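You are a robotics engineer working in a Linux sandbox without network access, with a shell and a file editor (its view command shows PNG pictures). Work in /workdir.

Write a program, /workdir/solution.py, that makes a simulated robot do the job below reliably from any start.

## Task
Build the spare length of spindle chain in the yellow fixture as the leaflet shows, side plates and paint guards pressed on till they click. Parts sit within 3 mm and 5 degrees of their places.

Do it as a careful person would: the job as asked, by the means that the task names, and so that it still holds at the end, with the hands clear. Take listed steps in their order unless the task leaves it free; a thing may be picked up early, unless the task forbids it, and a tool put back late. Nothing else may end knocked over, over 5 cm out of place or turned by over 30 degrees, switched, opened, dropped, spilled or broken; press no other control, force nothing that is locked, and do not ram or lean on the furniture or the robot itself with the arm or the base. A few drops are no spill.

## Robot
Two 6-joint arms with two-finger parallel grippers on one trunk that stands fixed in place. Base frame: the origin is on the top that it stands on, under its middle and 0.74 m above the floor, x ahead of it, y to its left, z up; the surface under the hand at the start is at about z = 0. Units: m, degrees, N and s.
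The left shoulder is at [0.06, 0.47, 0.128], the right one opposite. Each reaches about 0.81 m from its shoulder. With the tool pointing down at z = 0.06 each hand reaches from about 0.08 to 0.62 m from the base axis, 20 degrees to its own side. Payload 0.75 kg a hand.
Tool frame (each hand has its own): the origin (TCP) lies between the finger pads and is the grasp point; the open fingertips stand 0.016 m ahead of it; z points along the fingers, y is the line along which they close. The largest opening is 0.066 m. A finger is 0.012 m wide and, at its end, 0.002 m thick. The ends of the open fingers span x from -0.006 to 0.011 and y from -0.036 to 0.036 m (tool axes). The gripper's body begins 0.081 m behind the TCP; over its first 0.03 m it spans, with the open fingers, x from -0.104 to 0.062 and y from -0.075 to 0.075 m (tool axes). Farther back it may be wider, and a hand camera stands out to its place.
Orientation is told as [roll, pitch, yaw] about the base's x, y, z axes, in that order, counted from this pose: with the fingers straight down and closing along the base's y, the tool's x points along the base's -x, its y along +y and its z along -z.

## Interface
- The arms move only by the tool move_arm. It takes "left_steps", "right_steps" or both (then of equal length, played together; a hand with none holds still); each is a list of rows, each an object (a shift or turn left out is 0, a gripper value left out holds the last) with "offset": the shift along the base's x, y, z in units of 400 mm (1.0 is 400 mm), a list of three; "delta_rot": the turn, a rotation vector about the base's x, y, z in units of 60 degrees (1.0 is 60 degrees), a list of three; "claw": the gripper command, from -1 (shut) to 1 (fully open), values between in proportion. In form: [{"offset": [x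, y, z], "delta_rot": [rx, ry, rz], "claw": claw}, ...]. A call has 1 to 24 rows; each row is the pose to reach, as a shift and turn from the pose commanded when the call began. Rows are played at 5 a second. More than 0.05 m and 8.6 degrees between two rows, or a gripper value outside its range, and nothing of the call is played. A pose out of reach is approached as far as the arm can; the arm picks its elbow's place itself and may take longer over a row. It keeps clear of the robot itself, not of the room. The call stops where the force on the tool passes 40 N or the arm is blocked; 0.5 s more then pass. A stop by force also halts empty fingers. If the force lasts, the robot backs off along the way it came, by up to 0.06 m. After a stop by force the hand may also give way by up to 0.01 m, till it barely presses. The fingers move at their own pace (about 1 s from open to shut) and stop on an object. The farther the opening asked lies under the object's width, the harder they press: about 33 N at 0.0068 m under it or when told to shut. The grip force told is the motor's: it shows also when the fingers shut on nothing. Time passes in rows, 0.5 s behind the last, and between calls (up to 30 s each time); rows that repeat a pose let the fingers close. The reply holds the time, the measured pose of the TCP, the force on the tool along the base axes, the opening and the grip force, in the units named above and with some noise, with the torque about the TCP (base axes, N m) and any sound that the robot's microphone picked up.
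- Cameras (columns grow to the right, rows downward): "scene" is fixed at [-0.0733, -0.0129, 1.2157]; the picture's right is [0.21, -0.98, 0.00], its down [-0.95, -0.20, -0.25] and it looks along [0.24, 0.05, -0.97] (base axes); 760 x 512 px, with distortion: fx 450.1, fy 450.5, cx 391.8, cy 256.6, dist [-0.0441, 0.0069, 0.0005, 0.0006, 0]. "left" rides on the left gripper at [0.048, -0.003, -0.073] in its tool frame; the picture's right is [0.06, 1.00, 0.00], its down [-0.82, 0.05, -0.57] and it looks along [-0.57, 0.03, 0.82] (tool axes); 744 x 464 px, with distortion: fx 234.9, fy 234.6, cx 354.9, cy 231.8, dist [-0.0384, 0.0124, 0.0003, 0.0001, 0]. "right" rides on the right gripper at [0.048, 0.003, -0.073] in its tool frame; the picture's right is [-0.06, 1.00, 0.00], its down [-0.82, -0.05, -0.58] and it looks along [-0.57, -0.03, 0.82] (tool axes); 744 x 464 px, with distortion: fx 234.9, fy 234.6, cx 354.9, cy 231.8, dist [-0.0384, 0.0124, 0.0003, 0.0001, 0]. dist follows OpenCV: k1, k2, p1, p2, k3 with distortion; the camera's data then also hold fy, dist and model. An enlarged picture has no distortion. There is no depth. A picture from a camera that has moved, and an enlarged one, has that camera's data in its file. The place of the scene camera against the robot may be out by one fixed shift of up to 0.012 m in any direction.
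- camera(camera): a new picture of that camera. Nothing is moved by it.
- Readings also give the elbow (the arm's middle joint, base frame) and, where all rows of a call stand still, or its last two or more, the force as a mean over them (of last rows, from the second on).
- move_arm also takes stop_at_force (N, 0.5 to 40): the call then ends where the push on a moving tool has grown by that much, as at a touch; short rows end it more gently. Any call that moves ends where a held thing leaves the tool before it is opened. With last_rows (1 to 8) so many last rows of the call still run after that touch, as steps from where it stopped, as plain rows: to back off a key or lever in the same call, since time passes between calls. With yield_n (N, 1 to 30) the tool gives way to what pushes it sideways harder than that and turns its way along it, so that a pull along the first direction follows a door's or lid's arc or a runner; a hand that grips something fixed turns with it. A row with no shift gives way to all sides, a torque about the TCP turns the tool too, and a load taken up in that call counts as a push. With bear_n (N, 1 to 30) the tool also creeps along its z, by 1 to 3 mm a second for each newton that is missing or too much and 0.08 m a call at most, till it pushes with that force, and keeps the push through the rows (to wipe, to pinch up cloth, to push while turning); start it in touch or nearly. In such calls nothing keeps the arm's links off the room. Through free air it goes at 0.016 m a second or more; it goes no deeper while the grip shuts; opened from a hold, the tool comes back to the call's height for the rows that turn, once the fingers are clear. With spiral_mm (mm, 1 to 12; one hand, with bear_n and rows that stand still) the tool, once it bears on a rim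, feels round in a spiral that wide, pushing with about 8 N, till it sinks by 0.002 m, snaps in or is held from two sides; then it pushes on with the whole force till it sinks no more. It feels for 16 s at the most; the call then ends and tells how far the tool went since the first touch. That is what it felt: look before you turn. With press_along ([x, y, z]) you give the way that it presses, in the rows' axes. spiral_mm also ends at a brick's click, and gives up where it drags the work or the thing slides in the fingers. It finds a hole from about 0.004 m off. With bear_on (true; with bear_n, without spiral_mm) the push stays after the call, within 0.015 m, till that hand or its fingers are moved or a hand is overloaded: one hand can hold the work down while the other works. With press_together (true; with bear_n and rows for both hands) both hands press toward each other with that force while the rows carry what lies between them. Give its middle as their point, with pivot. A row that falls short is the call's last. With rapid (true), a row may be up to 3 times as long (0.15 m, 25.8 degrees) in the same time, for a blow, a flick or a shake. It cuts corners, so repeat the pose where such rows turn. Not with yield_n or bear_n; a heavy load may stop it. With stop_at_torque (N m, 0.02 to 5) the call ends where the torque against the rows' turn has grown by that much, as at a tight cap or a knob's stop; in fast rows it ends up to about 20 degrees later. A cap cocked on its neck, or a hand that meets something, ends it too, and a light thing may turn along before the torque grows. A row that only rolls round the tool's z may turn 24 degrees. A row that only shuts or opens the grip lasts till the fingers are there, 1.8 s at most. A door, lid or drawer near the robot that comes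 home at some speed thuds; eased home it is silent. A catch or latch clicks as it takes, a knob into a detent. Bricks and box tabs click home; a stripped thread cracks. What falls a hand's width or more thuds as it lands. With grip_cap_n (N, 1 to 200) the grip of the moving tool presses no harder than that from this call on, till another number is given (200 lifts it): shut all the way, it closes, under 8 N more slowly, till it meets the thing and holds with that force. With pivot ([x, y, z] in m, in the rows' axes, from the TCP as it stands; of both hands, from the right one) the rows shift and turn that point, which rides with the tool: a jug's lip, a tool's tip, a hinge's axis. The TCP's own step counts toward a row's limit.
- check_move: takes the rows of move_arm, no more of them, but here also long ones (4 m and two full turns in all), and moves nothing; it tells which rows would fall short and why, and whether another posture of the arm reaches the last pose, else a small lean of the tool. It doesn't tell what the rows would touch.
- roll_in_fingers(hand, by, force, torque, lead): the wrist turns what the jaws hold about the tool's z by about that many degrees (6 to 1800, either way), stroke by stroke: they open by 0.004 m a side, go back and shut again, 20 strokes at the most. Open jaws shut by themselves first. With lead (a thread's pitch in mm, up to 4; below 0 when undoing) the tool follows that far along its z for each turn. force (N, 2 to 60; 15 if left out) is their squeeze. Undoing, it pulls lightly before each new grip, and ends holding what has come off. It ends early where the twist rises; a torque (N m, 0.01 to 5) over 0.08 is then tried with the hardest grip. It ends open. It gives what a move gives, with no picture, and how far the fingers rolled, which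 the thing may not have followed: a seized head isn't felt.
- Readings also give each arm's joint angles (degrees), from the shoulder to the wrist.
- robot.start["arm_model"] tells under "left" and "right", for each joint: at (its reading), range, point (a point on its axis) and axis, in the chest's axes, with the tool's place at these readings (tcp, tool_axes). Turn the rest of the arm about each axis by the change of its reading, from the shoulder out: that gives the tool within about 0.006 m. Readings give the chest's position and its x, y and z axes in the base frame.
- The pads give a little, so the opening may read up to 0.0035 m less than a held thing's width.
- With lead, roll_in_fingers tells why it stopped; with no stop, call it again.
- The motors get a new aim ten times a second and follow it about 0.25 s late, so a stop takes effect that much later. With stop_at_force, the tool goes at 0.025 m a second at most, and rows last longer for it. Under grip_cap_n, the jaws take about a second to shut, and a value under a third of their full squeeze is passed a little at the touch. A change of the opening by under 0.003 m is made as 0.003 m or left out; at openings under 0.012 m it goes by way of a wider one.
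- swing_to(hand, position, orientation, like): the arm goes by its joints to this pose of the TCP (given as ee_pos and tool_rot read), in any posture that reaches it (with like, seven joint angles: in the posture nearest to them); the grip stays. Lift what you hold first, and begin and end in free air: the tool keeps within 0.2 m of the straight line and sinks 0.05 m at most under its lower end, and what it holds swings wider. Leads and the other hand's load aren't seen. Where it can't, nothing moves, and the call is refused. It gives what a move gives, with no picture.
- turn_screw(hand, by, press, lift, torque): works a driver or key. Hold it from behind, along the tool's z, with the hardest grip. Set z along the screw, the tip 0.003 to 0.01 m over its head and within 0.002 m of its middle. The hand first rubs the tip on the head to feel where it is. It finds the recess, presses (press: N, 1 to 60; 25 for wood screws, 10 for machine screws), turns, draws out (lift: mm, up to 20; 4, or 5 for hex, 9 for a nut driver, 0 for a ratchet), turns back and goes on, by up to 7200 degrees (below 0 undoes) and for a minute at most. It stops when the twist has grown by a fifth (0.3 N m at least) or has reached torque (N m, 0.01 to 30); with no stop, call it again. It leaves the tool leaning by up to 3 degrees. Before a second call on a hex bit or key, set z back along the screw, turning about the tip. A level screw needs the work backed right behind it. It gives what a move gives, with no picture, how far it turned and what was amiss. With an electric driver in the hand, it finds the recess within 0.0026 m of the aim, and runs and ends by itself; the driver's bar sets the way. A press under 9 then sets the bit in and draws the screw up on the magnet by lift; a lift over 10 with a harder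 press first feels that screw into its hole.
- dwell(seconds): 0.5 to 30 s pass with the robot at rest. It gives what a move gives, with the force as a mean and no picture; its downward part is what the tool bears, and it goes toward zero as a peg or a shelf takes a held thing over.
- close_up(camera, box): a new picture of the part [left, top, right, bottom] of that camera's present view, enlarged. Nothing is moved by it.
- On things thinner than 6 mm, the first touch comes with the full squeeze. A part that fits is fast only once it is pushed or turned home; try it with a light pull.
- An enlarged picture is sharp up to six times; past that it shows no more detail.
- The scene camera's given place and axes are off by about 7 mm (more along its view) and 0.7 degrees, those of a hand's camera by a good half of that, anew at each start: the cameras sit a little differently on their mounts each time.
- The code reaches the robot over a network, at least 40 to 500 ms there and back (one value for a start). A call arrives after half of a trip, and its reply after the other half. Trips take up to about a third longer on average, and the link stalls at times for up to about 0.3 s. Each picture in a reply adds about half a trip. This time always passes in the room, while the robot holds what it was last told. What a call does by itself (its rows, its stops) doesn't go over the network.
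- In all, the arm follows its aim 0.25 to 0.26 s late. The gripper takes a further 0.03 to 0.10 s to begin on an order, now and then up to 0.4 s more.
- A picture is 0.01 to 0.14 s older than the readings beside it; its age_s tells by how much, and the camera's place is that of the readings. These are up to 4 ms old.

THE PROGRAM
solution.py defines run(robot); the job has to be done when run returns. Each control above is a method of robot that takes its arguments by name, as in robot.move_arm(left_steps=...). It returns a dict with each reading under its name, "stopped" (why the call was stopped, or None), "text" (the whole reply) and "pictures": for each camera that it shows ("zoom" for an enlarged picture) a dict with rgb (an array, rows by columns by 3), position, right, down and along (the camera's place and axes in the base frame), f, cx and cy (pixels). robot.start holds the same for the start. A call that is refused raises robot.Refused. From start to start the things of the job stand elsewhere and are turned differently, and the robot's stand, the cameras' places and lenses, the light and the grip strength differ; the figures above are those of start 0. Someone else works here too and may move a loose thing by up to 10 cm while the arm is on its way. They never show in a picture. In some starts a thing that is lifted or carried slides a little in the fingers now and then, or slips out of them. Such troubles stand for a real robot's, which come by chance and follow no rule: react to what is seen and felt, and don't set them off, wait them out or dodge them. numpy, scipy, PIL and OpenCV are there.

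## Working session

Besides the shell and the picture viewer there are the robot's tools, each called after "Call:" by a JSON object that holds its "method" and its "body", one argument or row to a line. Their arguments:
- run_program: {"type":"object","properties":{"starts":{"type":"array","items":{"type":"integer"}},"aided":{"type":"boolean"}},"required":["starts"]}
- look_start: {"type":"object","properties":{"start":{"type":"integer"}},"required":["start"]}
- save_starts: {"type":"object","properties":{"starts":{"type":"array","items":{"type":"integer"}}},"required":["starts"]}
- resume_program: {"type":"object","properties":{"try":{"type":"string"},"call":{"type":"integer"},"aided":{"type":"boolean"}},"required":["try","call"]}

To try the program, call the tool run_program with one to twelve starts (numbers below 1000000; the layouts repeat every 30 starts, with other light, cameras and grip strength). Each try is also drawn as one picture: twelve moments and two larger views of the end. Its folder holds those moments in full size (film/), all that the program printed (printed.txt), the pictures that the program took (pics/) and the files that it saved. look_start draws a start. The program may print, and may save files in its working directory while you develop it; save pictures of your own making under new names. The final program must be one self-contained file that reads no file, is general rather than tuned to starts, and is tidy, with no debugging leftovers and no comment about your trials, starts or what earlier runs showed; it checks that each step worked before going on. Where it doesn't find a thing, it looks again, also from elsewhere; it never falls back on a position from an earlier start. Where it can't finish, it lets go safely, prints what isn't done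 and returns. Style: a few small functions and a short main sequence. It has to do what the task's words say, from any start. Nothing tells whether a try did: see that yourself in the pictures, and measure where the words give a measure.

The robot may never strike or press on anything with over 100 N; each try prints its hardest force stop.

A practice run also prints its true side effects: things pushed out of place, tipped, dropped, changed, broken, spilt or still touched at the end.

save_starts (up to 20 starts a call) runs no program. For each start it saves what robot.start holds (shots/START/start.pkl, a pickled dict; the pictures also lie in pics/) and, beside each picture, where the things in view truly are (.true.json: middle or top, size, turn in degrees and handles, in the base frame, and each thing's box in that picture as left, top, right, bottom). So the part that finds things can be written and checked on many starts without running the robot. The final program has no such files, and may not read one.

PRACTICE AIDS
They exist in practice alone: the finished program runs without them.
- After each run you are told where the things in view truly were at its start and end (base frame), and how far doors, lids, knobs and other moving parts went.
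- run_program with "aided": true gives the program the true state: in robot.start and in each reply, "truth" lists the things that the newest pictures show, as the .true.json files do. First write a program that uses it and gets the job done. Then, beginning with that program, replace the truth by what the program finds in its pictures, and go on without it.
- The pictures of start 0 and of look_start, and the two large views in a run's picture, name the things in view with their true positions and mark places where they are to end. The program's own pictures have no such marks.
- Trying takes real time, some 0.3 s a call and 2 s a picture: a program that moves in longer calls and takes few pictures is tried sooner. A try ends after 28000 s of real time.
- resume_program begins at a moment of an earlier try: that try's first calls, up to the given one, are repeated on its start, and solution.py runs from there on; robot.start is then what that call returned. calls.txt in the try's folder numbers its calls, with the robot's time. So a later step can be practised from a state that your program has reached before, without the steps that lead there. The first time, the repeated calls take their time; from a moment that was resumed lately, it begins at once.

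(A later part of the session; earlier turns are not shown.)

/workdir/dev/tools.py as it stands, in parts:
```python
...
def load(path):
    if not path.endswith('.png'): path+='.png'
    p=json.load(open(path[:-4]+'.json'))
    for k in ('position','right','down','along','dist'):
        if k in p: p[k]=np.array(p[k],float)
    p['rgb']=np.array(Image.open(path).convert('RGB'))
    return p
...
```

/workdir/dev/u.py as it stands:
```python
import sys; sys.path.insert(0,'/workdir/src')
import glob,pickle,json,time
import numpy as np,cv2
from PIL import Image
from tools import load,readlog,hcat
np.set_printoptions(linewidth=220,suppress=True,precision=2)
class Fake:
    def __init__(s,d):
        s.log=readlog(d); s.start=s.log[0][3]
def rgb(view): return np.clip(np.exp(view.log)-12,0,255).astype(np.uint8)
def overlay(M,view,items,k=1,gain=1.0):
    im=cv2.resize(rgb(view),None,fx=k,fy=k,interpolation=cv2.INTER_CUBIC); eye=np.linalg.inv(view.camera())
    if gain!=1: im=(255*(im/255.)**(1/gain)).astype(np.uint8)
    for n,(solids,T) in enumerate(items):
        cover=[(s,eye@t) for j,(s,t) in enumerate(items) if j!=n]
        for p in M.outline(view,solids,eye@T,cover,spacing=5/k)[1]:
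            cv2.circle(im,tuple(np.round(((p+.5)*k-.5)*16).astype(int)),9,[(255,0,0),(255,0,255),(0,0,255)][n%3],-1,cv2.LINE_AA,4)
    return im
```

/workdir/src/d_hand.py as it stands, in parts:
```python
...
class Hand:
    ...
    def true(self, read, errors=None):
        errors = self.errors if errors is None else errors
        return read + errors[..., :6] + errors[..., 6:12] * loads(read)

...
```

Call:
{"method": "run_program", "body": {
  "starts": [0,1,2,6,7,9,10,12,13,15,16,18]
}}

```text
start 0: the program ran to its end; ended at 50 s after 28 calls; force stops 0; side effects: none; picture: runs/009_start0/film.png
truly, at the start (base frame, m): pin link middle [0.056, 0.164, 0.023], turned -39.0 degrees; pin link middle [0.365, 0.145, 0.023], turned -176.0 degrees; pin link middle [0.122, 0.191, 0.023], turned -75.0 degrees; roller link middle [0.33, 0.03, 0.009], turned -71.0 degrees; roller link middle [0.318, 0.327, 0.009], turned -17.0 degrees; roller link middle [0.339, 0.222, 0.009], turned -78.0 degrees; roller link middle [0.541, -0.021, 0.009], turned -106.0 degrees; black spindle middle [0.444, 0.11, 0.077], turned 88.0 degrees; silver spindle middle [0.437, -0.09, 0.089], turned 88.0 degrees; black spindle middle [0.443, 0.06, 0.077], turned 88.0 degrees; black spindle middle [0.441, 0.01, 0.077], turned 88.0 degrees; silver spindle middle [0.436, -0.14, 0.089], turned 88.0 degrees; black spindle middle [0.439, -0.04, 0.077], turned 88.0 degrees; side plate middle [0.23, -0.137, 0.022], turned -77.0 degrees; side plate middle [0.274, -0.127, 0.022], turned -77.0 degrees; side plate middle [0.319, -0.117, 0.022], turned -77.0 degrees
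truly, at the end (base frame, m): pin link middle [0.056, 0.164, 0.023], turned -39.0 degrees; pin link middle [0.365, 0.145, 0.023], turned -176.0 degrees; pin link middle [0.122, 0.191, 0.023], turned -75.0 degrees; roller link middle [0.33, 0.03, 0.009], turned -71.0 degrees; roller link middle [0.318, 0.327, 0.009], turned -17.0 degrees; roller link middle [0.339, 0.222, 0.009], turned -78.0 degrees; roller link middle [0.541, -0.021, 0.009], turned -106.0 degrees; black spindle middle [0.444, 0.11, 0.077], turned 88.0 degrees; silver spindle middle [0.437, -0.09, 0.089], turned 88.0 degrees; black spindle middle [0.443, 0.06, 0.077], turned 88.0 degrees; black spindle middle [0.441, 0.01, 0.077], turned 88.0 degrees; silver spindle middle [0.436, -0.14, 0.089], turned 88.0 degrees; black spindle middle [0.439, -0.04, 0.077], turned 88.0 degrees; side plate middle [0.23, -0.137, 0.022], turned -77.0 degrees; side plate middle [0.274, -0.127, 0.022], turned -77.0 degrees; side plate middle [0.319, -0.117, 0.022], turned -77.0 degrees
0.6739588254533712 [ 0.98 -3.34  4.58]
left 0 [ 0.91  0.19 -3.36] [ 0.01  0.06  0.25  0.08 -0.34 -0.14]
left 1 [0.   1.4  2.14] [ 0.12 -0.23  0.14  0.12 -0.07  0.04]
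left 2 [-1.7  -1.51 -2.56] [-0.15  0.17  0.13 -0.02  0.02  0.04]
left 3 [-0.39  0.09  2.94] [-0.23 -0.05 -0.13  0.09  0.2   0.27]
left 4 [ 2.1   0.   -0.76] [ 0.02 -0.04  0.05  0.09 -0.35 -0.12]
0.5766516101244208 [-0.91  4.73 -3.13]
right 0 [-1.39  0.02 -0.56] [ 0.13  0.05 -0.09 -0.11  0.11  0.45]
right 1 [ 1.5   0.81 -0.56] [-0.14  0.31 -0.3   0.1   0.08  0.11]
right 2 [-1.09 -0.39  0.34] [ 0.05  0.13 -0.14 -0.09  0.09 -0.05]
right 3 [-0.79 -0.88  1.03] [ 0.1  -0.16  0.13 -0.2   0.07  0.17]

start 1: the program ran to its end; ended at 51 s after 28 calls; force stops 0; side effects: none; picture: runs/009_start1/film.png
truly, at the start (base frame, m): pin link middle [0.17, 0.048, 0.023], turned 111.0 degrees; pin link middle [0.318, 0.362, 0.023], turned -31.0 degrees; pin link middle [0.234, 0.355, 0.023], turned -151.0 degrees; roller link middle [0.346, 0.277, 0.009], turned -34.0 degrees; roller link middle [0.142, 0.147, 0.009], turned -113.0 degrees; roller link middle [0.335, 0.434, 0.009], turned 89.0 degrees; roller link middle [0.38, 0.372, 0.009], turned 62.0 degrees; black spindle middle [0.388, 0.148, 0.077], turned 88.0 degrees; silver spindle middle [0.381, -0.052, 0.089], turned 88.0 degrees; black spindle middle [0.386, 0.098, 0.077], turned 88.0 degrees; black spindle middle [0.384, 0.048, 0.077], turned 88.0 degrees; silver spindle middle [0.379, -0.102, 0.089], turned 88.0 degrees; black spindle middle [0.382, -0.002, 0.077], turned 88.0 degrees; side plate middle [0.181, -0.129, 0.022], turned -82.0 degrees; side plate middle [0.227, -0.122, 0.022], turned -82.0 degrees; side plate middle [0.272, -0.115, 0.022], turned -82.0 degrees
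truly, at the end (base frame, m): pin link middle [0.17, 0.048, 0.023], turned 111.0 degrees; pin link middle [0.318, 0.362, 0.023], turned -31.0 degrees; pin link middle [0.234, 0.355, 0.023], turned -151.0 degrees; roller link middle [0.346, 0.277, 0.009], turned -34.0 degrees; roller link middle [0.142, 0.147, 0.009], turned -113.0 degrees; roller link middle [0.335, 0.434, 0.009], turned 89.0 degrees; roller link middle [0.38, 0.372, 0.009], turned 62.0 degrees; black spindle middle [0.388, 0.148, 0.077], turned 88.0 degrees; silver spindle middle [0.381, -0.052, 0.089], turned 88.0 degrees; black spindle middle [0.386, 0.098, 0.077], turned 88.0 degrees; black spindle middle [0.384, 0.048, 0.077], turned 88.0 degrees; silver spindle middle [0.379, -0.102, 0.089], turned 88.0 degrees; black spindle middle [0.382, -0.002, 0.077], turned 88.0 degrees; side plate middle [0.181, -0.129, 0.022], turned -82.0 degrees; side plate middle [0.227, -0.122, 0.022], turned -82.0 degrees; side plate middle [0.272, -0.115, 0.022], turned -82.0 degrees
0.6589782355384932 [ 4.65  2.16 -3.55]
left 0 [ 1.21 -0.81 -2.46] [-0.08  0.08 -0.03 -0.13 -0.12 -0.03]
left 1 [1.2  1.4  0.54] [ 0.16 -0.01 -0.03  0.01  0.02  0.01]
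left 2 [-1.8  -1.31 -1.66] [-0.07  0.2   0.03 -0.19  0.02  0.15]
left 3 [0.41 1.69 1.74] [ 0.09  0.07 -0.12 -0.05  0.29  0.22]
left 4 [ 0.9  -0.5   0.64] [ 0.04  0.   -0.16  0.1  -0.02  0.13]
0.6788483288133919 [-0.81  2.84  1.66]
right 0 [ 1.81 -2.28 -2.66] [-0.17 -0.13  0.4  -0.02 -0.17  0.04]
right 1 [0.3  1.51 0.64] [-0.06  0.    0.11 -0.12 -0.27  0.04]
right 2 [-1.19  1.21  0.44] [ 0.13  0.19 -0.22 -0.03  0.05  0.13]
right 3 [-0.99 -0.98  0.53] [ 0.13 -0.04  0.05  0.    0.14 -0.06]

start 2: the program ran to its end; ended at 51 s after 28 calls; force stops 0; side effects: none; picture: runs/009_start2/film.png
truly, at the start (base frame, m): pin link middle [0.337, 0.09, 0.023], turned 30.0 degrees; pin link middle [0.289, 0.205, 0.023], turned -126.0 degrees; pin link middle [0.125, 0.056, 0.023], turned -54.0 degrees; roller link middle [0.399, 0.117, 0.009], turned 95.0 degrees; roller link middle [0.141, -0.015, 0.009], turned -147.0 degrees; roller link middle [0.268, 0.331, 0.009], turned 130.0 degrees; roller link middle [0.089, 0.231, 0.009], turned -146.0 degrees; black spindle middle [0.436, -0.016, 0.077], turned 80.0 degrees; silver spindle middle [0.403, -0.213, 0.089], turned 80.0 degrees; black spindle middle [0.428, -0.065, 0.077], turned 80.0 degrees; black spindle middle [0.42, -0.114, 0.077], turned 80.0 degrees; silver spindle middle [0.395, -0.262, 0.089], turned 80.0 degrees; black spindle middle [0.411, -0.163, 0.077], turned 80.0 degrees; side plate middle [0.182, -0.222, 0.022], turned -97.0 degrees; side plate middle [0.228, -0.228, 0.022], turned -97.0 degrees; side plate middle [0.273, -0.233, 0.022], turned -97.0 degrees
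truly, at the end (base frame, m): pin link middle [0.337, 0.09, 0.023], turned 30.0 degrees; pin link middle [0.289, 0.205, 0.023], turned -126.0 degrees; pin link middle [0.125, 0.056, 0.023], turned -54.0 degrees; roller link middle [0.399, 0.117, 0.009], turned 95.0 degrees; roller link middle [0.141, -0.015, 0.009], turned -147.0 degrees; roller link middle [0.268, 0.331, 0.009], turned 130.0 degrees; roller link middle [0.089, 0.231, 0.009], turned -146.0 degrees; black spindle middle [0.436, -0.016, 0.077], turned 80.0 degrees; silver spindle middle [0.403, -0.213, 0.089], turned 80.0 degrees; black spindle middle [0.428, -0.065, 0.077], turned 80.0 degrees; black spindle middle [0.42, -0.114, 0.077], turned 80.0 degrees; silver spindle middle [0.395, -0.262, 0.089], turned 80.0 degrees; black spindle middle [0.411, -0.163, 0.077], turned 80.0 degrees; side plate middle [0.182, -0.222, 0.022], turned -97.0 degrees; side plate middle [0.228, -0.228, 0.022], turned -97.0 degrees; side plate middle [0.273, -0.233, 0.022], turned -97.0 degrees
0.7159724193733057 [-3.6   1.51  4.83]
left 0 [ 3.41 -0.11 -1.66] [ 0.24  0.44 -0.53 -0.    0.41  0.04]
left 1 [-0.4   0.1  -0.36] [ 0.06 -0.06  0.04  0.18 -0.35 -0.01]
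left 2 [-2.4   0.89 -1.96] [-0.07 -0.11  0.45  0.03 -0.22  0.13]
left 3 [ 0.51 -0.61  2.64] [-0.13  0.15 -0.4   0.1   0.44  0.08]
left 4 [ 1.7   0.1  -0.36] [ 0.09  0.11 -0.25  0.09 -0.03 -0.27]
0.8079332048776626 [ 1.96 -5.63 -4.49]
right 0 [ 1.71 -1.58 -1.26] [-0.12 -0.18  0.41  0.16 -0.24 -0.14]
right 1 [1.   2.21 1.04] [-0.03  0.26 -0.36 -0.02 -0.02  0.15]
right 2 [-0.39  0.91 -1.46] [-0.01  0.55 -0.45  0.21  0.06 -0.1 ]
right 3 [-1.79 -2.38  2.53] [ 0.08 -0.08  0.09 -0.08  0.17 -0.16]

start 6: the program ran to its end; ended at 60 s after 28 calls; force stops 0; side effects: none; picture: runs/009_start6/film.png
truly, at the start (base frame, m): pin link middle [0.2, 0.157, 0.023], turned -50.0 degrees; pin link middle [0.369, 0.059, 0.023], turned -161.0 degrees; pin link middle [0.136, 0.215, 0.023], turned -108.0 degrees; roller link middle [0.331, 0.153, 0.009], turned 44.0 degrees; roller link middle [0.33, 0.291, 0.009], turned 57.0 degrees; roller link middle [0.33, 0.43, 0.009], turned 152.0 degrees; roller link middle [0.197, 0.367, 0.009], turned 11.0 degrees; black spindle middle [0.446, 0.11, 0.077], turned 89.0 degrees; silver spindle middle [0.444, -0.09, 0.089], turned 89.0 degrees; black spindle middle [0.445, 0.06, 0.077], turned 89.0 degrees; black spindle middle [0.445, 0.01, 0.077], turned 89.0 degrees; silver spindle middle [0.443, -0.14, 0.089], turned 89.0 degrees; black spindle middle [0.444, -0.04, 0.077], turned 89.0 degrees; side plate middle [0.285, -0.154, 0.022], turned -88.0 degrees; side plate middle [0.331, -0.152, 0.022], turned -88.0 degrees; side plate middle [0.377, -0.15, 0.022], turned -88.0 degrees
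truly, at the end (base frame, m): pin link middle [0.2, 0.157, 0.023], turned -50.0 degrees; pin link middle [0.369, 0.059, 0.023], turned -161.0 degrees; pin link middle [0.136, 0.215, 0.023], turned -108.0 degrees; roller link middle [0.331, 0.153, 0.009], turned 44.0 degrees; roller link middle [0.33, 0.291, 0.009], turned 57.0 degrees; roller link middle [0.33, 0.43, 0.009], turned 152.0 degrees; roller link middle [0.197, 0.367, 0.009], turned 11.0 degrees; black spindle middle [0.446, 0.11, 0.077], turned 89.0 degrees; silver spindle middle [0.444, -0.09, 0.089], turned 89.0 degrees; black spindle middle [0.445, 0.06, 0.077], turned 89.0 degrees; black spindle middle [0.445, 0.01, 0.077], turned 89.0 degrees; silver spindle middle [0.443, -0.14, 0.089], turned 89.0 degrees; black spindle middle [0.444, -0.04, 0.077], turned 89.0 degrees; side plate middle [0.285, -0.154, 0.022], turned -88.0 degrees; side plate middle [0.331, -0.152, 0.022], turned -88.0 degrees; side plate middle [0.377, -0.15, 0.022], turned -88.0 degrees
0.7263188415664058 [-0.77 -3.08 -5.51]
left 0 [ 1.21  0.69 -0.96] [ 0.    0.01  0.03  0.05 -0.06 -0.17]
left 1 [ 0.5  -0.3   0.44] [ 0.03  0.17 -0.2   0.09  0.11 -0.25]
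left 2 [-1.9   0.59 -1.46] [-0.11  0.01  0.26  0.02 -0.02  0.16]
left 3 [-0.49  0.19  1.54] [-0.09 -0.21  0.26 -0.08 -0.01  0.17]
left 4 [2.8  0.   0.84] [ 0.18  0.01 -0.1   0.06 -0.06 -0.01]
0.7624218848863132 [-0.24 -1.77 -7.45]
right 0 [-0.29 -0.38 -1.96] [-0.08  0.01  0.   -0.03  0.19  0.05]
right 1 [ 0.4   1.61 -0.46] [-0.05  0.09 -0.01  0.   -0.22  0.37]
right 2 [ 0.71 -0.39 -0.46] [-0.09  0.28 -0.17 -0.15  0.03  0.26]
right 3 [-2.39 -0.78  1.83] [ 0.02 -0.15  0.13 -0.07  0.2  -0.32]

start 7: the program ran to its end; ended at 56 s after 28 calls; force stops 0; side effects: none; picture: runs/009_start7/film.png
truly, at the start (base frame, m): pin link middle [0.093, 0.023, 0.023], turned -150.0 degrees; pin link middle [0.319, 0.041, 0.023], turned 73.0 degrees; pin link middle [0.132, 0.093, 0.023], turned -167.0 degrees; roller link middle [0.414, 0.133, 0.009], turned -105.0 degrees; roller link middle [0.452, -0.162, 0.009], turned -160.0 degrees; roller link middle [0.433, 0.22, 0.009], turned -96.0 degrees; roller link middle [0.427, 0.06, 0.009], turned -28.0 degrees; black spindle middle [0.379, -0.029, 0.077], turned 91.0 degrees; silver spindle middle [0.382, -0.229, 0.089], turned 91.0 degrees; black spindle middle [0.38, -0.079, 0.077], turned 91.0 degrees; black spindle middle [0.381, -0.129, 0.077], turned 91.0 degrees; silver spindle middle [0.383, -0.279, 0.089], turned 91.0 degrees; black spindle middle [0.382, -0.179, 0.077], turned 91.0 degrees; side plate middle [0.219, -0.215, 0.022], turned -121.0 degrees; side plate middle [0.258, -0.238, 0.022], turned -121.0 degrees; side plate middle [0.298, -0.262, 0.022], turned -121.0 degrees
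truly, at the end (base frame, m): pin link middle [0.093, 0.023, 0.023], turned -150.0 degrees; pin link middle [0.319, 0.041, 0.023], turned 73.0 degrees; pin link middle [0.132, 0.093, 0.023], turned -167.0 degrees; roller link middle [0.414, 0.133, 0.009], turned -105.0 degrees; roller link middle [0.452, -0.162, 0.009], turned -160.0 degrees; roller link middle [0.433, 0.22, 0.009], turned -96.0 degrees; roller link middle [0.427, 0.06, 0.009], turned -28.0 degrees; black spindle middle [0.379, -0.029, 0.077], turned 91.0 degrees; silver spindle middle [0.382, -0.229, 0.089], turned 91.0 degrees; black spindle middle [0.38, -0.079, 0.077], turned 91.0 degrees; black spindle middle [0.381, -0.129, 0.077], turned 91.0 degrees; silver spindle middle [0.383, -0.279, 0.089], turned 91.0 degrees; black spindle middle [0.382, -0.179, 0.077], turned 91.0 degrees; side plate middle [0.219, -0.215, 0.022], turned -121.0 degrees; side plate middle [0.258, -0.238, 0.022], turned -121.0 degrees; side plate middle [0.298, -0.262, 0.022], turned -121.0 degrees
0.7917833302893952 [-3.02  0.31  6.89]
left 0 [ 0.81  1.89 -2.36] [0.02 0.07 0.08 0.28 0.16 0.05]
left 1 [ 0.3  -1.3   1.54] [ 0.18 -0.09 -0.04 -0.07 -0.18 -0.14]
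left 2 [-1.6  -0.11 -2.56] [-0.06  0.01  0.32 -0.   -0.31  0.04]
left 3 [-0.09  1.39  1.04] [ 0.01 -0.08  0.24  0.16 -0.02  0.23]
left 4 [ 1.7  -0.6   1.74] [ 0.11  0.04 -0.19  0.22  0.01 -0.04]
0.6940776415956099 [ 1.57 -5.39 -5.3 ]
right 0 [-0.09  0.22 -0.86] [-0.06 -0.11  0.04 -0.02 -0.1  -0.01]
right 1 [-0.1   0.71 -1.26] [ 0.05  0.16 -0.06 -0.14 -0.02  0.28]
right 2 [-0.59  1.01 -0.56] [ 0.07  0.39 -0.23  0.14  0.11  0.04]
right 3 [-0.99 -1.08  2.73] [ 0.1  -0.06 -0.03  0.08  0.12 -0.17]

start 9: the program ran to its end; ended at 53 s after 28 calls; force stops 0; side effects: none; picture: runs/009_start9/film.png
truly, at the start (base frame, m): pin link middle [0.07, 0.294, 0.023], turned 114.0 degrees; pin link middle [0.354, 0.259, 0.023], turned 10.0 degrees; pin link middle [0.121, 0.197, 0.023], turned 138.0 degrees; roller link middle [0.33, 0.315, 0.009], turned -30.0 degrees; roller link middle [0.363, 0.167, 0.009], turned -105.0 degrees; roller link middle [0.198, 0.387, 0.009], turned -46.0 degrees; roller link middle [0.347, 0.087, 0.009], turned 26.0 degrees; black spindle middle [0.436, 0.135, 0.077], turned 92.0 degrees; silver spindle middle [0.444, -0.064, 0.089], turned 92.0 degrees; black spindle middle [0.438, 0.086, 0.077], turned 92.0 degrees; black spindle middle [0.44, 0.036, 0.077], turned 92.0 degrees; silver spindle middle [0.446, -0.114, 0.089], turned 92.0 degrees; black spindle middle [0.442, -0.014, 0.077], turned 92.0 degrees; side plate middle [0.247, -0.14, 0.022], turned -105.0 degrees; side plate middle [0.292, -0.152, 0.022], turned -105.0 degrees; side plate middle [0.336, -0.163, 0.022], turned -105.0 degrees
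truly, at the end (base frame, m): pin link middle [0.07, 0.294, 0.023], turned 114.0 degrees; pin link middle [0.354, 0.259, 0.023], turned 10.0 degrees; pin link middle [0.121, 0.197, 0.023], turned 138.0 degrees; roller link middle [0.33, 0.315, 0.009], turned -30.0 degrees; roller link middle [0.363, 0.167, 0.009], turned -105.0 degrees; roller link middle [0.198, 0.387, 0.009], turned -46.0 degrees; roller link middle [0.347, 0.087, 0.009], turned 26.0 degrees; black spindle middle [0.436, 0.135, 0.077], turned 92.0 degrees; silver spindle middle [0.444, -0.064, 0.089], turned 92.0 degrees; black spindle middle [0.438, 0.086, 0.077], turned 92.0 degrees; black spindle middle [0.44, 0.036, 0.077], turned 92.0 degrees; silver spindle middle [0.446, -0.114, 0.089], turned 92.0 degrees; black spindle middle [0.442, -0.014, 0.077], turned 92.0 degrees; side plate middle [0.247, -0.14, 0.022], turned -105.0 degrees; side plate middle [0.292, -0.152, 0.022], turned -105.0 degrees; side plate middle [0.336, -0.163, 0.022], turned -105.0 degrees
0.5581147181223005 [-4.12 -3.94  4.23]
left 0 [-1.39  0.29 -2.16] [ 0.   -0.05  0.12  0.11 -0.07  0.02]
left 1 [0.5  0.4  0.84] [ 0.1  -0.16  0.08  0.14 -0.06 -0.09]
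left 2 [-1.   -1.11 -0.76] [-0.07 -0.12  0.19  0.04 -0.27  0.17]
left 3 [-0.69 -0.01  0.34] [-0.04 -0.06  0.05 -0.15  0.04 -0.02]
left 4 [1.1  0.2  0.74] [-0.03  0.05 -0.23  0.11  0.18  0.11]
0.5938109837531603 [-1.71 -1.46 -7.57]
right 0 [-0.59  0.32 -1.06] [ 0.07 -0.01  0.03 -0.19  0.01 -0.  ]
right 1 [ 1.4   1.31 -0.06] [-0.11  0.29 -0.33 -0.06  0.01  0.13]
right 2 [-2.09  0.31 -0.16] [ 0.15  0.22 -0.21 -0.04  0.1   0.19]
right 3 [-0.39 -0.88  1.33] [ 0.17  0.18 -0.41 -0.17  0.47  0.06]

start 10: the program ran to its end; ended at 54 s after 28 calls; force stops 0; side effects: none; picture: runs/009_start10/film.png
truly, at the start (base frame, m): pin link middle [0.157, -0.107, 0.023], turned 10.0 degrees; pin link middle [0.325, 0.192, 0.023], turned -128.0 degrees; pin link middle [0.014, 0.127, 0.023], turned 131.0 degrees; roller link middle [0.117, 0.118, 0.009], turned 26.0 degrees; roller link middle [0.391, 0.154, 0.009], turned -138.0 degrees; roller link middle [0.092, 0.053, 0.009], turned -20.0 degrees; roller link middle [0.338, -0.085, 0.009], turned 147.0 degrees; black spindle middle [0.415, 0.016, 0.077], turned 93.0 degrees; silver spindle middle [0.426, -0.183, 0.089], turned 93.0 degrees; black spindle middle [0.417, -0.033, 0.077], turned 93.0 degrees; black spindle middle [0.42, -0.083, 0.077], turned 93.0 degrees; silver spindle middle [0.429, -0.233, 0.089], turned 93.0 degrees; black spindle middle [0.423, -0.133, 0.077], turned 93.0 degrees; side plate middle [0.255, -0.255, 0.022], turned -94.0 degrees; side plate middle [0.301, -0.258, 0.022], turned -94.0 degrees; side plate middle [0.346, -0.262, 0.022], turned -94.0 degrees
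truly, at the end (base frame, m): pin link middle [0.157, -0.107, 0.023], turned 10.0 degrees; pin link middle [0.325, 0.192, 0.023], turned -128.0 degrees; pin link middle [0.014, 0.127, 0.023], turned 131.0 degrees; roller link middle [0.117, 0.118, 0.009], turned 26.0 degrees; roller link middle [0.391, 0.154, 0.009], turned -138.0 degrees; roller link middle [0.092, 0.053, 0.009], turned -20.0 degrees; roller link middle [0.338, -0.085, 0.009], turned 147.0 degrees; black spindle middle [0.415, 0.016, 0.077], turned 93.0 degrees; silver spindle middle [0.426, -0.183, 0.089], turned 93.0 degrees; black spindle middle [0.417, -0.033, 0.077], turned 93.0 degrees; black spindle middle [0.42, -0.083, 0.077], turned 93.0 degrees; silver spindle middle [0.429, -0.233, 0.089], turned 93.0 degrees; black spindle middle [0.423, -0.133, 0.077], turned 93.0 degrees; side plate middle [0.255, -0.255, 0.022], turned -94.0 degrees; side plate middle [0.301, -0.258, 0.022], turned -94.0 degrees; side plate middle [0.346, -0.262, 0.022], turned -94.0 degrees
0.6321292650702369 [-2.91  1.42 -3.14]
left 0 [ 2.31  0.39 -0.86] [ 0.05 -0.02  0.    0.15 -0.06 -0.17]
left 1 [ 0.3  -0.7  -0.56] [ 0.15  0.04  0.06 -0.03 -0.28  0.02]
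left 2 [-2.   -0.41  0.34] [-0.15 -0.13  0.2   0.01 -0.29 -0.29]
left 3 [0.01 0.79 1.04] [-0.18 -0.07 -0.07  0.25  0.11 -0.09]
left 4 [ 1.2   0.7  -0.46] [ 0.01  0.01 -0.07  0.33  0.08 -0.1 ]
0.7785441476659941 [-1.42 -1.53 -0.75]
right 0 [ 2.71 -2.18 -2.26] [-0.01 -0.14  0.27 -0.   -0.11  0.05]
right 1 [ 1.8   1.31 -0.16] [-0.09  0.32 -0.3  -0.16  0.11  0.35]
right 2 [-1.39  0.91 -0.16] [ 0.03  0.27 -0.17  0.08 -0.04  0.02]
right 3 [-1.79 -0.38  2.43] [ 0.15 -0.01 -0.21  0.1   0.24 -0.2 ]

start 12: the program ran to its end; ended at 51 s after 28 calls; force stops 0; side effects: none; picture: runs/009_start12/film.png
truly, at the start (base frame, m): pin link middle [0.341, 0.071, 0.023], turned -130.0 degrees; pin link middle [0.136, 0.163, 0.023], turned 2.0 degrees; pin link middle [0.185, 0.114, 0.023], turned 50.0 degrees; roller link middle [0.269, 0.234, 0.009], turned 179.0 degrees; roller link middle [0.301, 0.319, 0.009], turned 85.0 degrees; roller link middle [0.297, 0.178, 0.009], turned -47.0 degrees; roller link middle [0.358, -0.007, 0.009], turned 16.0 degrees; black spindle middle [0.425, 0.011, 0.077], turned 91.0 degrees; silver spindle middle [0.43, -0.188, 0.089], turned 91.0 degrees; black spindle middle [0.426, -0.039, 0.077], turned 91.0 degrees; black spindle middle [0.427, -0.088, 0.077], turned 91.0 degrees; silver spindle middle [0.431, -0.238, 0.089], turned 91.0 degrees; black spindle middle [0.428, -0.138, 0.077], turned 91.0 degrees; side plate middle [0.119, -0.224, 0.022], turned -96.0 degrees; side plate middle [0.165, -0.228, 0.022], turned -96.0 degrees; side plate middle [0.211, -0.233, 0.022], turned -96.0 degrees
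truly, at the end (base frame, m): pin link middle [0.341, 0.071, 0.023], turned -130.0 degrees; pin link middle [0.136, 0.163, 0.023], turned 2.0 degrees; pin link middle [0.185, 0.114, 0.023], turned 50.0 degrees; roller link middle [0.269, 0.234, 0.009], turned 179.0 degrees; roller link middle [0.301, 0.319, 0.009], turned 85.0 degrees; roller link middle [0.297, 0.178, 0.009], turned -47.0 degrees; roller link middle [0.358, -0.007, 0.009], turned 16.0 degrees; black spindle middle [0.425, 0.011, 0.077], turned 91.0 degrees; silver spindle middle [0.43, -0.188, 0.089], turned 91.0 degrees; black spindle middle [0.426, -0.039, 0.077], turned 91.0 degrees; black spindle middle [0.427, -0.088, 0.077], turned 91.0 degrees; silver spindle middle [0.431, -0.238, 0.089], turned 91.0 degrees; black spindle middle [0.428, -0.138, 0.077], turned 91.0 degrees; side plate middle [0.119, -0.224, 0.022], turned -96.0 degrees; side plate middle [0.165, -0.228, 0.022], turned -96.0 degrees; side plate middle [0.211, -0.233, 0.022], turned -96.0 degrees
0.8042721758904923 [-0.14  3.18 -2.83]
left 0 [ 0.41 -0.61 -1.56] [-0.06  0.03  0.06 -0.04 -0.01 -0.02]
left 1 [ 0.7  -0.3  -0.26] [ 0.04 -0.01  0.15 -0.05 -0.28 -0.02]
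left 2 [-1.3   1.39 -0.66] [ 0.08 -0.21  0.51 -0.2  -0.2   0.37]
left 3 [ 0.91 -0.11  1.44] [ 0.01 -0.04  0.01  0.08  0.09  0.03]
left 4 [ 0.8  -0.8   0.04] [ 0.07  0.15 -0.15 -0.02  0.05 -0.18]
0.7585303649619385 [-2.31  1.1   0.43]
right 0 [-0.89 -0.28  0.04] [ 0.09 -0.06 -0.12 -0.28  0.21  0.33]
right 1 [ 1.3   1.11 -1.66] [-0.2   0.17 -0.07  0.06 -0.1   0.05]
right 2 [-1.09  1.11 -0.86] [ 0.04  0.23  0.02  0.02 -0.29 -0.21]
right 3 [-2.59 -0.78  2.83] [ 0.27 -0.08 -0.04 -0.13  0.23  0.23]

start 13: the program ran to its end; ended at 52 s after 28 calls; force stops 0; side effects: none; picture: runs/009_start13/film.png
truly, at the start (base frame, m): pin link middle [0.161, -0.08, 0.023], turned -98.0 degrees; pin link middle [0.173, 0.307, 0.023], turned 118.0 degrees; pin link middle [0.389, 0.101, 0.023], turned -171.0 degrees; roller link middle [0.432, 0.053, 0.009], turned 33.0 degrees; roller link middle [0.357, -0.014, 0.009], turned 113.0 degrees; roller link middle [0.165, 0.168, 0.009], turned -148.0 degrees; roller link middle [0.324, 0.187, 0.009], turned -167.0 degrees; black spindle middle [0.436, -0.023, 0.077], turned 90.0 degrees; silver spindle middle [0.434, -0.223, 0.089], turned 90.0 degrees; black spindle middle [0.435, -0.073, 0.077], turned 90.0 degrees; black spindle middle [0.435, -0.123, 0.077], turned 90.0 degrees; silver spindle middle [0.434, -0.273, 0.089], turned 90.0 degrees; black spindle middle [0.434, -0.173, 0.077], turned 90.0 degrees; side plate middle [0.249, -0.247, 0.022], turned -93.0 degrees; side plate middle [0.295, -0.249, 0.022], turned -93.0 degrees; side plate middle [0.341, -0.252, 0.022], turned -93.0 degrees
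truly, at the end (base frame, m): pin link middle [0.161, -0.08, 0.023], turned -98.0 degrees; pin link middle [0.173, 0.307, 0.023], turned 118.0 degrees; pin link middle [0.389, 0.101, 0.023], turned -171.0 degrees; roller link middle [0.432, 0.053, 0.009], turned 33.0 degrees; roller link middle [0.357, -0.014, 0.009], turned 113.0 degrees; roller link middle [0.165, 0.168, 0.009], turned -148.0 degrees; roller link middle [0.324, 0.187, 0.009], turned -167.0 degrees; black spindle middle [0.436, -0.023, 0.077], turned 90.0 degrees; silver spindle middle [0.434, -0.223, 0.089], turned 90.0 degrees; black spindle middle [0.435, -0.073, 0.077], turned 90.0 degrees; black spindle middle [0.435, -0.123, 0.077], turned 90.0 degrees; black spindle middle [0.434, -0.173, 0.077], turned 90.0 degrees; side plate middle [0.249, -0.247, 0.022], turned -93.0 degrees; side plate middle [0.295, -0.249, 0.022], turned -93.0 degrees; side plate middle [0.341, -0.252, 0.022], turned -93.0 degrees; paint guard middle [0.155, 0.01, 0.01], turned 38.0 degrees
0.6771022755307715 [ 0.33 -1.95 -0.7 ]
left 0 [-2.69 -0.01  0.64] [ 0.08 -0.41  0.2   0.17  0.14  0.12]
left 1 [-0.1  -2.6  -0.76] [-0.14 -0.06 -0.02  0.11 -0.1  -0.1 ]
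left 2 [-0.2  -0.21 -2.26] [-0.17  0.16  0.15  0.08 -0.21 -0.18]
left 3 [0.11 1.09 2.84] [-0.07  0.14 -0.37  0.16  0.38  0.03]
left 4 [ 1.1   0.1  -0.66] [ 0.09  0.16 -0.24  0.13  0.09  0.03]
0.7673909605032796 [-0.18 -0.99 -4.05]
right 0 [ 1.81  0.22 -3.86] [ 0.01 -0.16  0.36 -0.01 -0.08 -0.12]
right 1 [1.   2.11 0.64] [ 0.06  0.17 -0.19 -0.13 -0.08  0.44]
right 2 [-1.39  1.21  0.74] [ 0.26  0.19 -0.34 -0.    0.02 -0.07]
right 3 [-0.49 -1.48  0.23] [ 0.22  0.05 -0.17 -0.08  0.23  0.08]

start 15: the program ran to its end; ended at 58 s after 28 calls; force stops 0; side effects: none; picture: runs/009_start15/film.png
truly, at the start (base frame, m): pin link middle [0.434, 0.369, 0.023], turned 110.0 degrees; pin link middle [0.353, 0.06, 0.023], turned 89.0 degrees; pin link middle [0.157, 0.016, 0.023], turned 108.0 degrees; roller link middle [0.239, 0.224, 0.009], turned -170.0 degrees; roller link middle [0.151, 0.113, 0.009], turned -58.0 degrees; roller link middle [0.341, 0.207, 0.009], turned 61.0 degrees; roller link middle [0.426, 0.076, 0.009], turned 163.0 degrees; black spindle middle [0.442, 0.007, 0.077], turned 92.0 degrees; silver spindle middle [0.448, -0.193, 0.089], turned 92.0 degrees; black spindle middle [0.444, -0.043, 0.077], turned 92.0 degrees; black spindle middle [0.445, -0.093, 0.077], turned 92.0 degrees; silver spindle middle [0.449, -0.242, 0.089], turned 92.0 degrees; black spindle middle [0.447, -0.143, 0.077], turned 92.0 degrees; side plate middle [0.167, -0.232, 0.022], turned -104.0 degrees; side plate middle [0.211, -0.243, 0.022], turned -104.0 degrees; side plate middle [0.256, -0.254, 0.022], turned -104.0 degrees
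truly, at the end (base frame, m): pin link middle [0.434, 0.369, 0.023], turned 110.0 degrees; pin link middle [0.353, 0.06, 0.023], turned 89.0 degrees; pin link middle [0.157, 0.016, 0.023], turned 108.0 degrees; roller link middle [0.239, 0.224, 0.009], turned -170.0 degrees; roller link middle [0.151, 0.113, 0.009], turned -58.0 degrees; roller link middle [0.341, 0.207, 0.009], turned 61.0 degrees; roller link middle [0.426, 0.076, 0.009], turned 163.0 degrees; black spindle middle [0.442, 0.007, 0.077], turned 92.0 degrees; silver spindle middle [0.448, -0.193, 0.089], turned 92.0 degrees; black spindle middle [0.444, -0.043, 0.077], turned 92.0 degrees; black spindle middle [0.445, -0.093, 0.077], turned 92.0 degrees; silver spindle middle [0.449, -0.242, 0.089], turned 92.0 degrees; black spindle middle [0.447, -0.143, 0.077], turned 92.0 degrees; side plate middle [0.167, -0.232, 0.022], turned -104.0 degrees; side plate middle [0.211, -0.243, 0.022], turned -104.0 degrees; side plate middle [0.256, -0.254, 0.022], turned -104.0 degrees
0.8159765022487723 [-3.98 -3.67 -3.71]
left 0 [-0.59  0.09 -0.86] [-0.06  0.02  0.08  0.22  0.01  0.2 ]
left 1 [ 0.2  -0.5   0.64] [ 0.05  0.04 -0.05  0.03 -0.01  0.08]
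left 2 [-0.9   0.49 -1.36] [ 0.   -0.02  0.28 -0.   -0.13  0.17]
left 3 [-0.09  0.39  2.24] [-0.03 -0.15  0.03  0.12  0.1  -0.05]
left 4 [ 1.7  -0.8   0.04] [ 0.05  0.01 -0.11  0.16 -0.17  0.22]
0.841381497966024 [-2.8   3.84  3.66]
right 0 [ 0.91 -0.18  0.34] [-0.09 -0.21  0.16 -0.08 -0.11  0.09]
right 1 [ 0.9   0.81 -1.56] [-0.1   0.16 -0.02 -0.2  -0.04  0.14]
right 2 [-1.79  1.41  0.84] [ 0.13  0.29 -0.33  0.01  0.29 -0.15]
right 3 [-0.99 -0.68  1.33] [ 0.16 -0.39  0.53  0.02 -0.35  0.11]

start 16: the program ran to its end; ended at 56 s after 28 calls; force stops 0; side effects: none; picture: runs/009_start16/film.png
truly, at the start (base frame, m): pin link middle [0.3, 0.168, 0.023], turned 166.0 degrees; pin link middle [0.133, -0.056, 0.023], turned 167.0 degrees; roller link middle [0.127, 0.014, 0.009], turned 157.0 degrees; roller link middle [0.212, 0.155, 0.009], turned 64.0 degrees; roller link middle [0.35, 0.098, 0.009], turned -132.0 degrees; roller link middle [0.266, 0.209, 0.009], turned 179.0 degrees; black spindle middle [0.387, -0.024, 0.077], turned 97.0 degrees; silver spindle middle [0.411, -0.222, 0.089], turned 97.0 degrees; black spindle middle [0.393, -0.073, 0.077], turned 97.0 degrees; black spindle middle [0.399, -0.123, 0.077], turned 97.0 degrees; silver spindle middle [0.417, -0.272, 0.089], turned 97.0 degrees; black spindle middle [0.405, -0.173, 0.077], turned 97.0 degrees; side plate middle [0.217, -0.266, 0.022], turned -75.0 degrees; side plate middle [0.262, -0.254, 0.022], turned -75.0 degrees; side plate middle [0.306, -0.242, 0.022], turned -75.0 degrees; paint guard middle [0.028, 0.193, 0.01], turned 72.0 degrees
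truly, at the end (base frame, m): pin link middle [0.3, 0.168, 0.023], turned 166.0 degrees; pin link middle [0.133, -0.056, 0.023], turned 167.0 degrees; pin link middle [0.061, 0.113, 0.023], turned -174.0 degrees; roller link middle [0.127, 0.014, 0.009], turned 157.0 degrees; roller link middle [0.212, 0.155, 0.009], turned 64.0 degrees; roller link middle [0.35, 0.098, 0.009], turned -132.0 degrees; roller link middle [0.266, 0.209, 0.009], turned 179.0 degrees; black spindle middle [0.387, -0.024, 0.077], turned 97.0 degrees; silver spindle middle [0.411, -0.222, 0.089], turned 97.0 degrees; black spindle middle [0.393, -0.073, 0.077], turned 97.0 degrees; black spindle middle [0.399, -0.123, 0.077], turned 97.0 degrees; black spindle middle [0.405, -0.173, 0.077], turned 97.0 degrees; side plate middle [0.217, -0.266, 0.022], turned -75.0 degrees; side plate middle [0.262, -0.254, 0.022], turned -75.0 degrees; side plate middle [0.306, -0.242, 0.022], turned -75.0 degrees; paint guard middle [0.028, 0.193, 0.01], turned 72.0 degrees
0.7086521694472585 [-2.17 -0.58 -0.08]
left 0 [ 1.81  0.09 -1.76] [-0.08 -0.13  0.13  0.08 -0.07 -0.21]
left 1 [ 0.4  -0.7   0.44] [-0.08  0.02 -0.11  0.08  0.01 -0.22]
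left 2 [-0.3  -0.61 -0.96] [-0.12  0.07  0.05 -0.02 -0.24  0.08]
left 3 [-0.89  1.69  1.64] [-0.09 -0.17  0.05  0.14  0.12  0.13]
left 4 [ 1.4  -0.3  -0.76] [ 0.12 -0.08  0.15 -0.   -0.24  0.3 ]
0.6574034231589643 [ 5.32 -2.28 -6.61]
right 0 [ 3.31 -5.38  0.64] [-0.29 -0.26  0.51 -0.05 -0.2  -0.02]
right 1 [-0.5   3.31 -0.16] [-0.06  0.34 -0.21  0.05 -0.04  0.12]
right 2 [-1.69  1.01  0.84] [ 0.23  0.31 -0.33  0.02  0.08  0.34]
right 3 [-0.89 -1.58  1.03] [ 0.13 -0.1   0.11  0.16  0.05 -0.13]

start 18: the program ran to its end; ended at 56 s after 28 calls; force stops 0; side effects: none; picture: runs/009_start18/film.png
truly, at the start (base frame, m): pin link middle [0.248, 0.25, 0.023], turned -134.0 degrees; pin link middle [0.164, -0.033, 0.023], turned 22.0 degrees; pin link middle [0.194, 0.296, 0.023], turned 96.0 degrees; roller link middle [0.441, 0.362, 0.009], turned 158.0 degrees; roller link middle [0.164, 0.056, 0.009], turned -133.0 degrees; roller link middle [0.308, 0.218, 0.009], turned -118.0 degrees; roller link middle [0.166, 0.182, 0.009], turned 155.0 degrees; black spindle middle [0.447, -0.013, 0.077], turned 87.0 degrees; silver spindle middle [0.437, -0.213, 0.089], turned 87.0 degrees; black spindle middle [0.444, -0.063, 0.077], turned 87.0 degrees; black spindle middle [0.442, -0.113, 0.077], turned 87.0 degrees; silver spindle middle [0.435, -0.263, 0.089], turned 87.0 degrees; black spindle middle [0.44, -0.163, 0.077], turned 87.0 degrees; side plate middle [0.18, -0.277, 0.022], turned -89.0 degrees; side plate middle [0.226, -0.276, 0.022], turned -89.0 degrees; side plate middle [0.272, -0.275, 0.022], turned -89.0 degrees
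truly, at the end (base frame, m): pin link middle [0.248, 0.25, 0.023], turned -134.0 degrees; pin link middle [0.164, -0.033, 0.023], turned 22.0 degrees; pin link middle [0.194, 0.296, 0.023], turned 96.0 degrees; roller link middle [0.441, 0.362, 0.009], turned 158.0 degrees; roller link middle [0.164, 0.056, 0.009], turned -133.0 degrees; roller link middle [0.308, 0.218, 0.009], turned -118.0 degrees; roller link middle [0.166, 0.182, 0.009], turned 155.0 degrees; black spindle middle [0.447, -0.013, 0.077], turned 87.0 degrees; silver spindle middle [0.437, -0.213, 0.089], turned 87.0 degrees; black spindle middle [0.444, -0.063, 0.077], turned 87.0 degrees; black spindle middle [0.442, -0.113, 0.077], turned 87.0 degrees; silver spindle middle [0.435, -0.263, 0.089], turned 87.0 degrees; black spindle middle [0.44, -0.163, 0.077], turned 87.0 degrees; side plate middle [0.18, -0.277, 0.022], turned -89.0 degrees; side plate middle [0.226, -0.276, 0.022], turned -89.0 degrees; side plate middle [0.272, -0.275, 0.022], turned -89.0 degrees
0.6130814037100274 [-2.41 -0.73  2.86]
left 0 [-2.29  0.59 -1.36] [-0.03 -0.37  0.51 -0.1  -0.23 -0.08]
left 1 [ 2.4  -1.5   1.04] [ 0.16  0.09 -0.17  0.   -0.04  0.2 ]
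left 2 [-1.5  -0.31 -0.76] [ 0.03 -0.01  0.12 -0.17 -0.22  0.43]
left 3 [-0.49  0.19  1.04] [-0.07 -0.01 -0.08 -0.02  0.1  -0.05]
left 4 [1.1  1.   0.54] [ 0.11 -0.27  0.09  0.12 -0.21 -0.12]
0.6004875902507695 [  1.86   1.19 -11.14]
right 0 [ 1.81 -3.18 -1.06] [-0.12 -0.39  0.5   0.   -0.06  0.11]
right 1 [ 1.9   2.71 -0.26] [-0.21  0.25 -0.27  0.    0.08  0.03]
right 2 [-1.59  1.31 -1.56] [ 0.09  0.32 -0.05 -0.01 -0.22  0.1 ]
right 3 [-1.69 -1.38  2.73] [ 0.16 -0.02 -0.04 -0.08  0.18  0.01]
```

```bash
cd /workdir; ls runs/009_start0 runs/009_start0/pics | head -50; cat dev/tools.py | head -30; cat dev/mont.py; cat dev/t17.py; cat dev/t21.py
```

```text
runs/009_start0:
calls.txt
film
film.png
log.pkl
pics
printed.txt
solution.py
survey.pkl

runs/009_start0/pics:
000_left.json
000_left.png
000_right.json
000_right.png
000_scene.json
000_scene.png
007_zoom.json
007_zoom.png
008_left.json
008_left.png
012_left.json
012_left.png
014_left.json
014_left.png
017_left.json
017_left.png
019_left.json
019_left.png
023_zoom.json
023_zoom.png
024_right.json
024_right.png
028_right.json
028_right.png
030_right.json
030_right.png
033_right.json
033_right.png
import json, numpy as np, cv2, pickle, glob
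from PIL import Image
from base import proj
def load(path):
    if not path.endswith('.png'): path+='.png'
    p=json.load(open(path[:-4]+'.json'))
    for k in ('position','right','down','along','dist'):
        if k in p: p[k]=np.array(p[k],float)
    p['rgb']=np.array(Image.open(path).convert('RGB'))
    return p
def readlog(d):
    out=[]
    with open(d+'/log.pkl','rb') as f:
        while True:
            try: out.append(pickle.load(f))
            except EOFError: return out
def rectify(pic,O,U,V,ur,vr,s=10,grid=5,gain=1.0):
    """ur,vr in mm; s px per mm; v up"""
    u=np.arange(ur[0],ur[1],1/s); v=np.arange(vr[1],vr[0],-1/s)
    uu,vv=np.meshgrid(u,v)
    P=np.array(O)+(uu[...,None]*np.array(U)+vv[...,None]*np.array(V))/1000
    m=proj(pic,P.reshape(-1,3)).reshape(*uu.shape,2).astype(np.float32)
    im=cv2.remap(pic['rgb'],m[...,0],m[...,1],cv2.INTER_CUBIC)
    im=np.clip(255*(im/255.)**(1/gain),0,255).astype(np.uint8)
    if grid:
        for a in np.arange(np.ceil(ur[0]/grid)*grid,ur[1],grid):
            for b in np.arange(np.ceil(vr[0]/grid)*grid,vr[1],grid):
                x,y=int(round((a-ur[0])*s)),int(round((vr[1]-b)*s))
                cv2.circle(im,(x,y),1,(255,0,0),-1)
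        for a in np.arange(np.ceil(ur[0]/10)*10,ur[1],10): cv2.putText(im,'%d'%a,(int((a-ur[0])*s)-8,12),0,0.4,(255,255,0))
import sys
from PIL import Image, ImageDraw
def mont(fs,out='/workdir/pics/m.png',cols=2,w=744):
    ims=[Image.open(f).convert('RGB') for f in fs]
    ims=[i.resize((w,int(i.height*w/i.width)),Image.LANCZOS) if i.width!=w else i for i in ims]
    h=max(i.height for i in ims); rows=(len(ims)+cols-1)//cols
    W=Image.new('RGB',(w*cols,h*rows))
    for k,(i,f) in enumerate(zip(ims,fs)):
        ImageDraw.Draw(i).text((3,3),f.split('/')[-1][:-4],fill=(255,0,0))
        W.paste(i,((k%cols)*w,(k//cols)*h))
    W.save(out)
if __name__=='__main__':
    mont(sys.argv[3:],cols=int(sys.argv[1]),w=int(sys.argv[2]))
from u import *
import d_hand as M
from d_hand import *
data=pickle.load(open('cal.pkl','rb'))
def calibrate(hands,sights,F,rounds=3):
    f=twist(F)[[0,1,5]]; n=18
    spread=np.r_[[1,1,1],ARM_SPREAD,ARM_SPREAD]
    for _ in range(rounds):
        x=np.r_[f,hands[0].errors,hands[1].errors]; xs=x+np.r_[[np.zeros(len(x))],1e-6*np.eye(len(x))]
        Fs=pose(xs[:,:3]*[1,1,0],xs[:,:3]*Z)
        A=np.diag(1/spread**2); b=-A@np.r_[0,0,0,x[3:]]
        for hand,q,seen,W in sights:
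            k=3+n*hands.index(hand)
            r=twist(inv(seen)@inv(hand.camera(q,xs[:,k:k+n]))@Fs); J=(r[1:]-r[0]).T*1e6
            w=W/(1+r[0]@W@r[0]/12)
            A+=J.T@w@J; b-=J.T@w@r[0]
        x=x+np.linalg.solve(A,b); f=x[:3]; hands[0].errors,hands[1].errors=x[3:21],x[21:]
    return pose(f*[1,1,0],f*Z)
FLOOR=np.diag(np.r_[[.3*MM]*3,[.1*DEG]*3]**2)
out={}
for d in sorted(glob.glob('../runs/007*')):
    rb=Fake(d); hands=[Hand(rb,s) for s in ('left','right')]; st=d[-7:]; sights=[]; views=[]
    zs=sorted(glob.glob(d+'/pics/*zoom.png'))
    for h,zf in zip(hands,(zs[0],zs[3])):
        h.gap=0.066; v=View(load(zf),h); v.fingers=[]
        tips=finger_solids(.066)
        T=v.camera()@inv(h.mount())
        Tf,sc,_=fit([v],tips,T,[4*MM]*3+[1e-4]*3,(.009,.004,.002,.001))
        h.shift=-(inv(T)@Tf)[:3,3]; print(h.side,sc,h.shift*1000)
        for o in data[st,h.side]:
            v=View(load(o['f']),h); views.append(v)
            T,sc,A=fit([v],FIXTURE_SOLIDS,v.camera()@o['T'],[.02]*3+[.1]*3,(.005,.003))
            if sc>.7: sights.append((h,v.joints,inv(v.camera())@T,inv(inv(A+1e-3*np.eye(6))+FLOOR)))
    F=o['F']
    for it in range(2):
        t=time.time(); F=calibrate(hands,sights,F,5); t=time.time()-t; sights=[]; E=[]
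        for v in views:
            T,sc,A=fit([v],FIXTURE_SOLIDS,F,[.005]*3+[.02]*3,(.008,.003))
            if sc>.6: sights.append((v.hand,v.joints,inv(v.camera())@T,inv(inv(A+1e-3*np.eye(6))+FLOOR))); E.append(np.r_[twist(inv(F)@T)/([MM]*3+[DEG]*3),sc])
        print(st,len(E),np.std(E,0),np.mean(E,0)[6],twist(F)[[0,1,5]]*[1000,1000,57.3],round(t,2))
    for h in hands: print('  ',h.errors/np.r_[[DEG]*12,[MM]*3,[DEG]*3])
    out[st]=(F,hands,views)
pickle.dump(out,open('cal2.pkl','wb'))
v=views[3]; a=overlay(M,v,[(FIXTURE_SOLIDS,F)]); g=np.stack(np.meshgrid(np.arange(744),np.arange(464)),-1).reshape(-1,2)
P=np.c_[(g-v.centre)/v.f,np.ones(len(g))]*.3; px=np.round(v.project(P[~v.shows(P)])).astype(int); a[px[:,1].clip(0,463),px[:,0].clip(0,743),2]=160
hcat([a])
from u import *
import d_hand as M
from d_hand import *
out=pickle.load(open('cal2.pkl','rb'))
ims=[]
for st,(F,hands,views) in out.items():
    views=sorted(views,key=lambda v:-v.camera()[2,3])[:9]
    t=time.time(); top=top_view(views,.006); print(st,time.time()-t)
    im=np.clip(top@[[0,0,200],[255,255,255],[255,200,0]]+(1-top.sum(2,keepdims=True))*[0,90,0],0,255).astype(np.uint8)
    for kind,n in ((FIXTURE,1),(RACK,2),(TRAY,2),(LEAFLET,2),(PIN_LINK,10),(GUARD,7)):
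        t=time.time(); Ts=matches(top,kind,kind.rests[0],1,n); print(kind.name,round(time.time()-t,2))
        for T in Ts:
            row=[]
            for k in ([kind] if kind is not PIN_LINK else [PIN_LINK,ROLLER_LINK]):
                near=[v for v in views if v.shows(apply(inv(v.camera())@T,k.points)).mean()>.3 and norm(v.camera()[:3,3]-T[:3,3])<1.9*v.camera()[2,3]]
                Tf,sc,_=fit(near,k.solids,T,[.01,.01,.001,.01,.01,.3],(.009,.005,.002),frame=level_frame(k,T))
                row.append('%s n%d %.2f %.2f'%((apply(Tf,k.middle)*1000).round(0),len(near),sc,agreement(near,k,Tf)))
            print('   ',*row)
        print('    t',round(time.time()-t,2))
    ims.append(im[::-1,::-1])
hcat(ims)
```

```bash
cd /workdir && cat >> dev/u.py <<'E'
def restore(d,views):
    for v in views:
        v.log=np.log(cv2.GaussianBlur(np.array(Image.open(f'{d}/pics/{v.name}.png').convert('RGB')).astype(np.float32),(0,0),0.7)+12)
def truth(n):
    out={}
    for f in glob.glob(f'/workdir/shots/{n}/pics/*.true.json'):
        j=json.load(open(f)); j=j if isinstance(j,list) else j.get('things',j)
        for t in j: out[(t['name'],tuple(t.get('middle',t.get('top'))))]=t
    return list(out.values())
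def grid(ims,cols,w=None):
    if w: ims=[cv2.resize(i,(w,int(i.shape[0]*w/i.shape[1])),interpolation=cv2.INTER_AREA) for i in ims]
    h=max(i.shape[0] for i in ims); w=max(i.shape[1] for i in ims); W=np.zeros((h*((len(ims)+cols-1)//cols),w*cols,3),np.uint8)
    for k,i in enumerate(ims): W[k//cols*h:k//cols*h+i.shape[0],k%cols*w:k%cols*w+i.shape[1]]=i
    Image.fromarray(W).save('/workdir/pics/m.png')
E
head -c 700 shots/0/pics/000_left.true.json; echo; rm -f pics/m.png; python3 dev/mont.py 3 560 runs/009_start0/pics/0{08,12,14,17,19}_left.png runs/009_start0/pics/0{24,28,30,33}_right.png
```

```text
{"time_s": 0.0, "things": [{"name": "pin link", "centre": [0.056, 0.164, 0.023], "size": [0.051, 0.016, 0.046], "yaw": -39.0, "tilt": 0, "foot_top_z": [0.0, 0.046]}, {"name": "pin link", "centre": [0.365, 0.145, 0.023], "size": [0.051, 0.016, 0.046], "yaw": -176.0, "tilt": 0, "foot_top_z": [0.0, 0.046], "box": [257, 120, 282, 167]}, {"name": "pin link", "centre": [0.122, 0.191, 0.023], "size": [0.051, 0.016, 0.046], "yaw": -75.0, "tilt": 0, "foot_top_z": [0.0, 0.046]}, {"name": "roller link", "centre": [0.33, 0.03, 0.009], "size": [0.051, 0.016, 0.018], "yaw": -71.0, "tilt": 0, "foot_top_z": [0.0, 0.018], "box": [154, 96, 199, 122]}, {"name": "roller link", "centre": [0.318, 0.327, 0.009], "
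```

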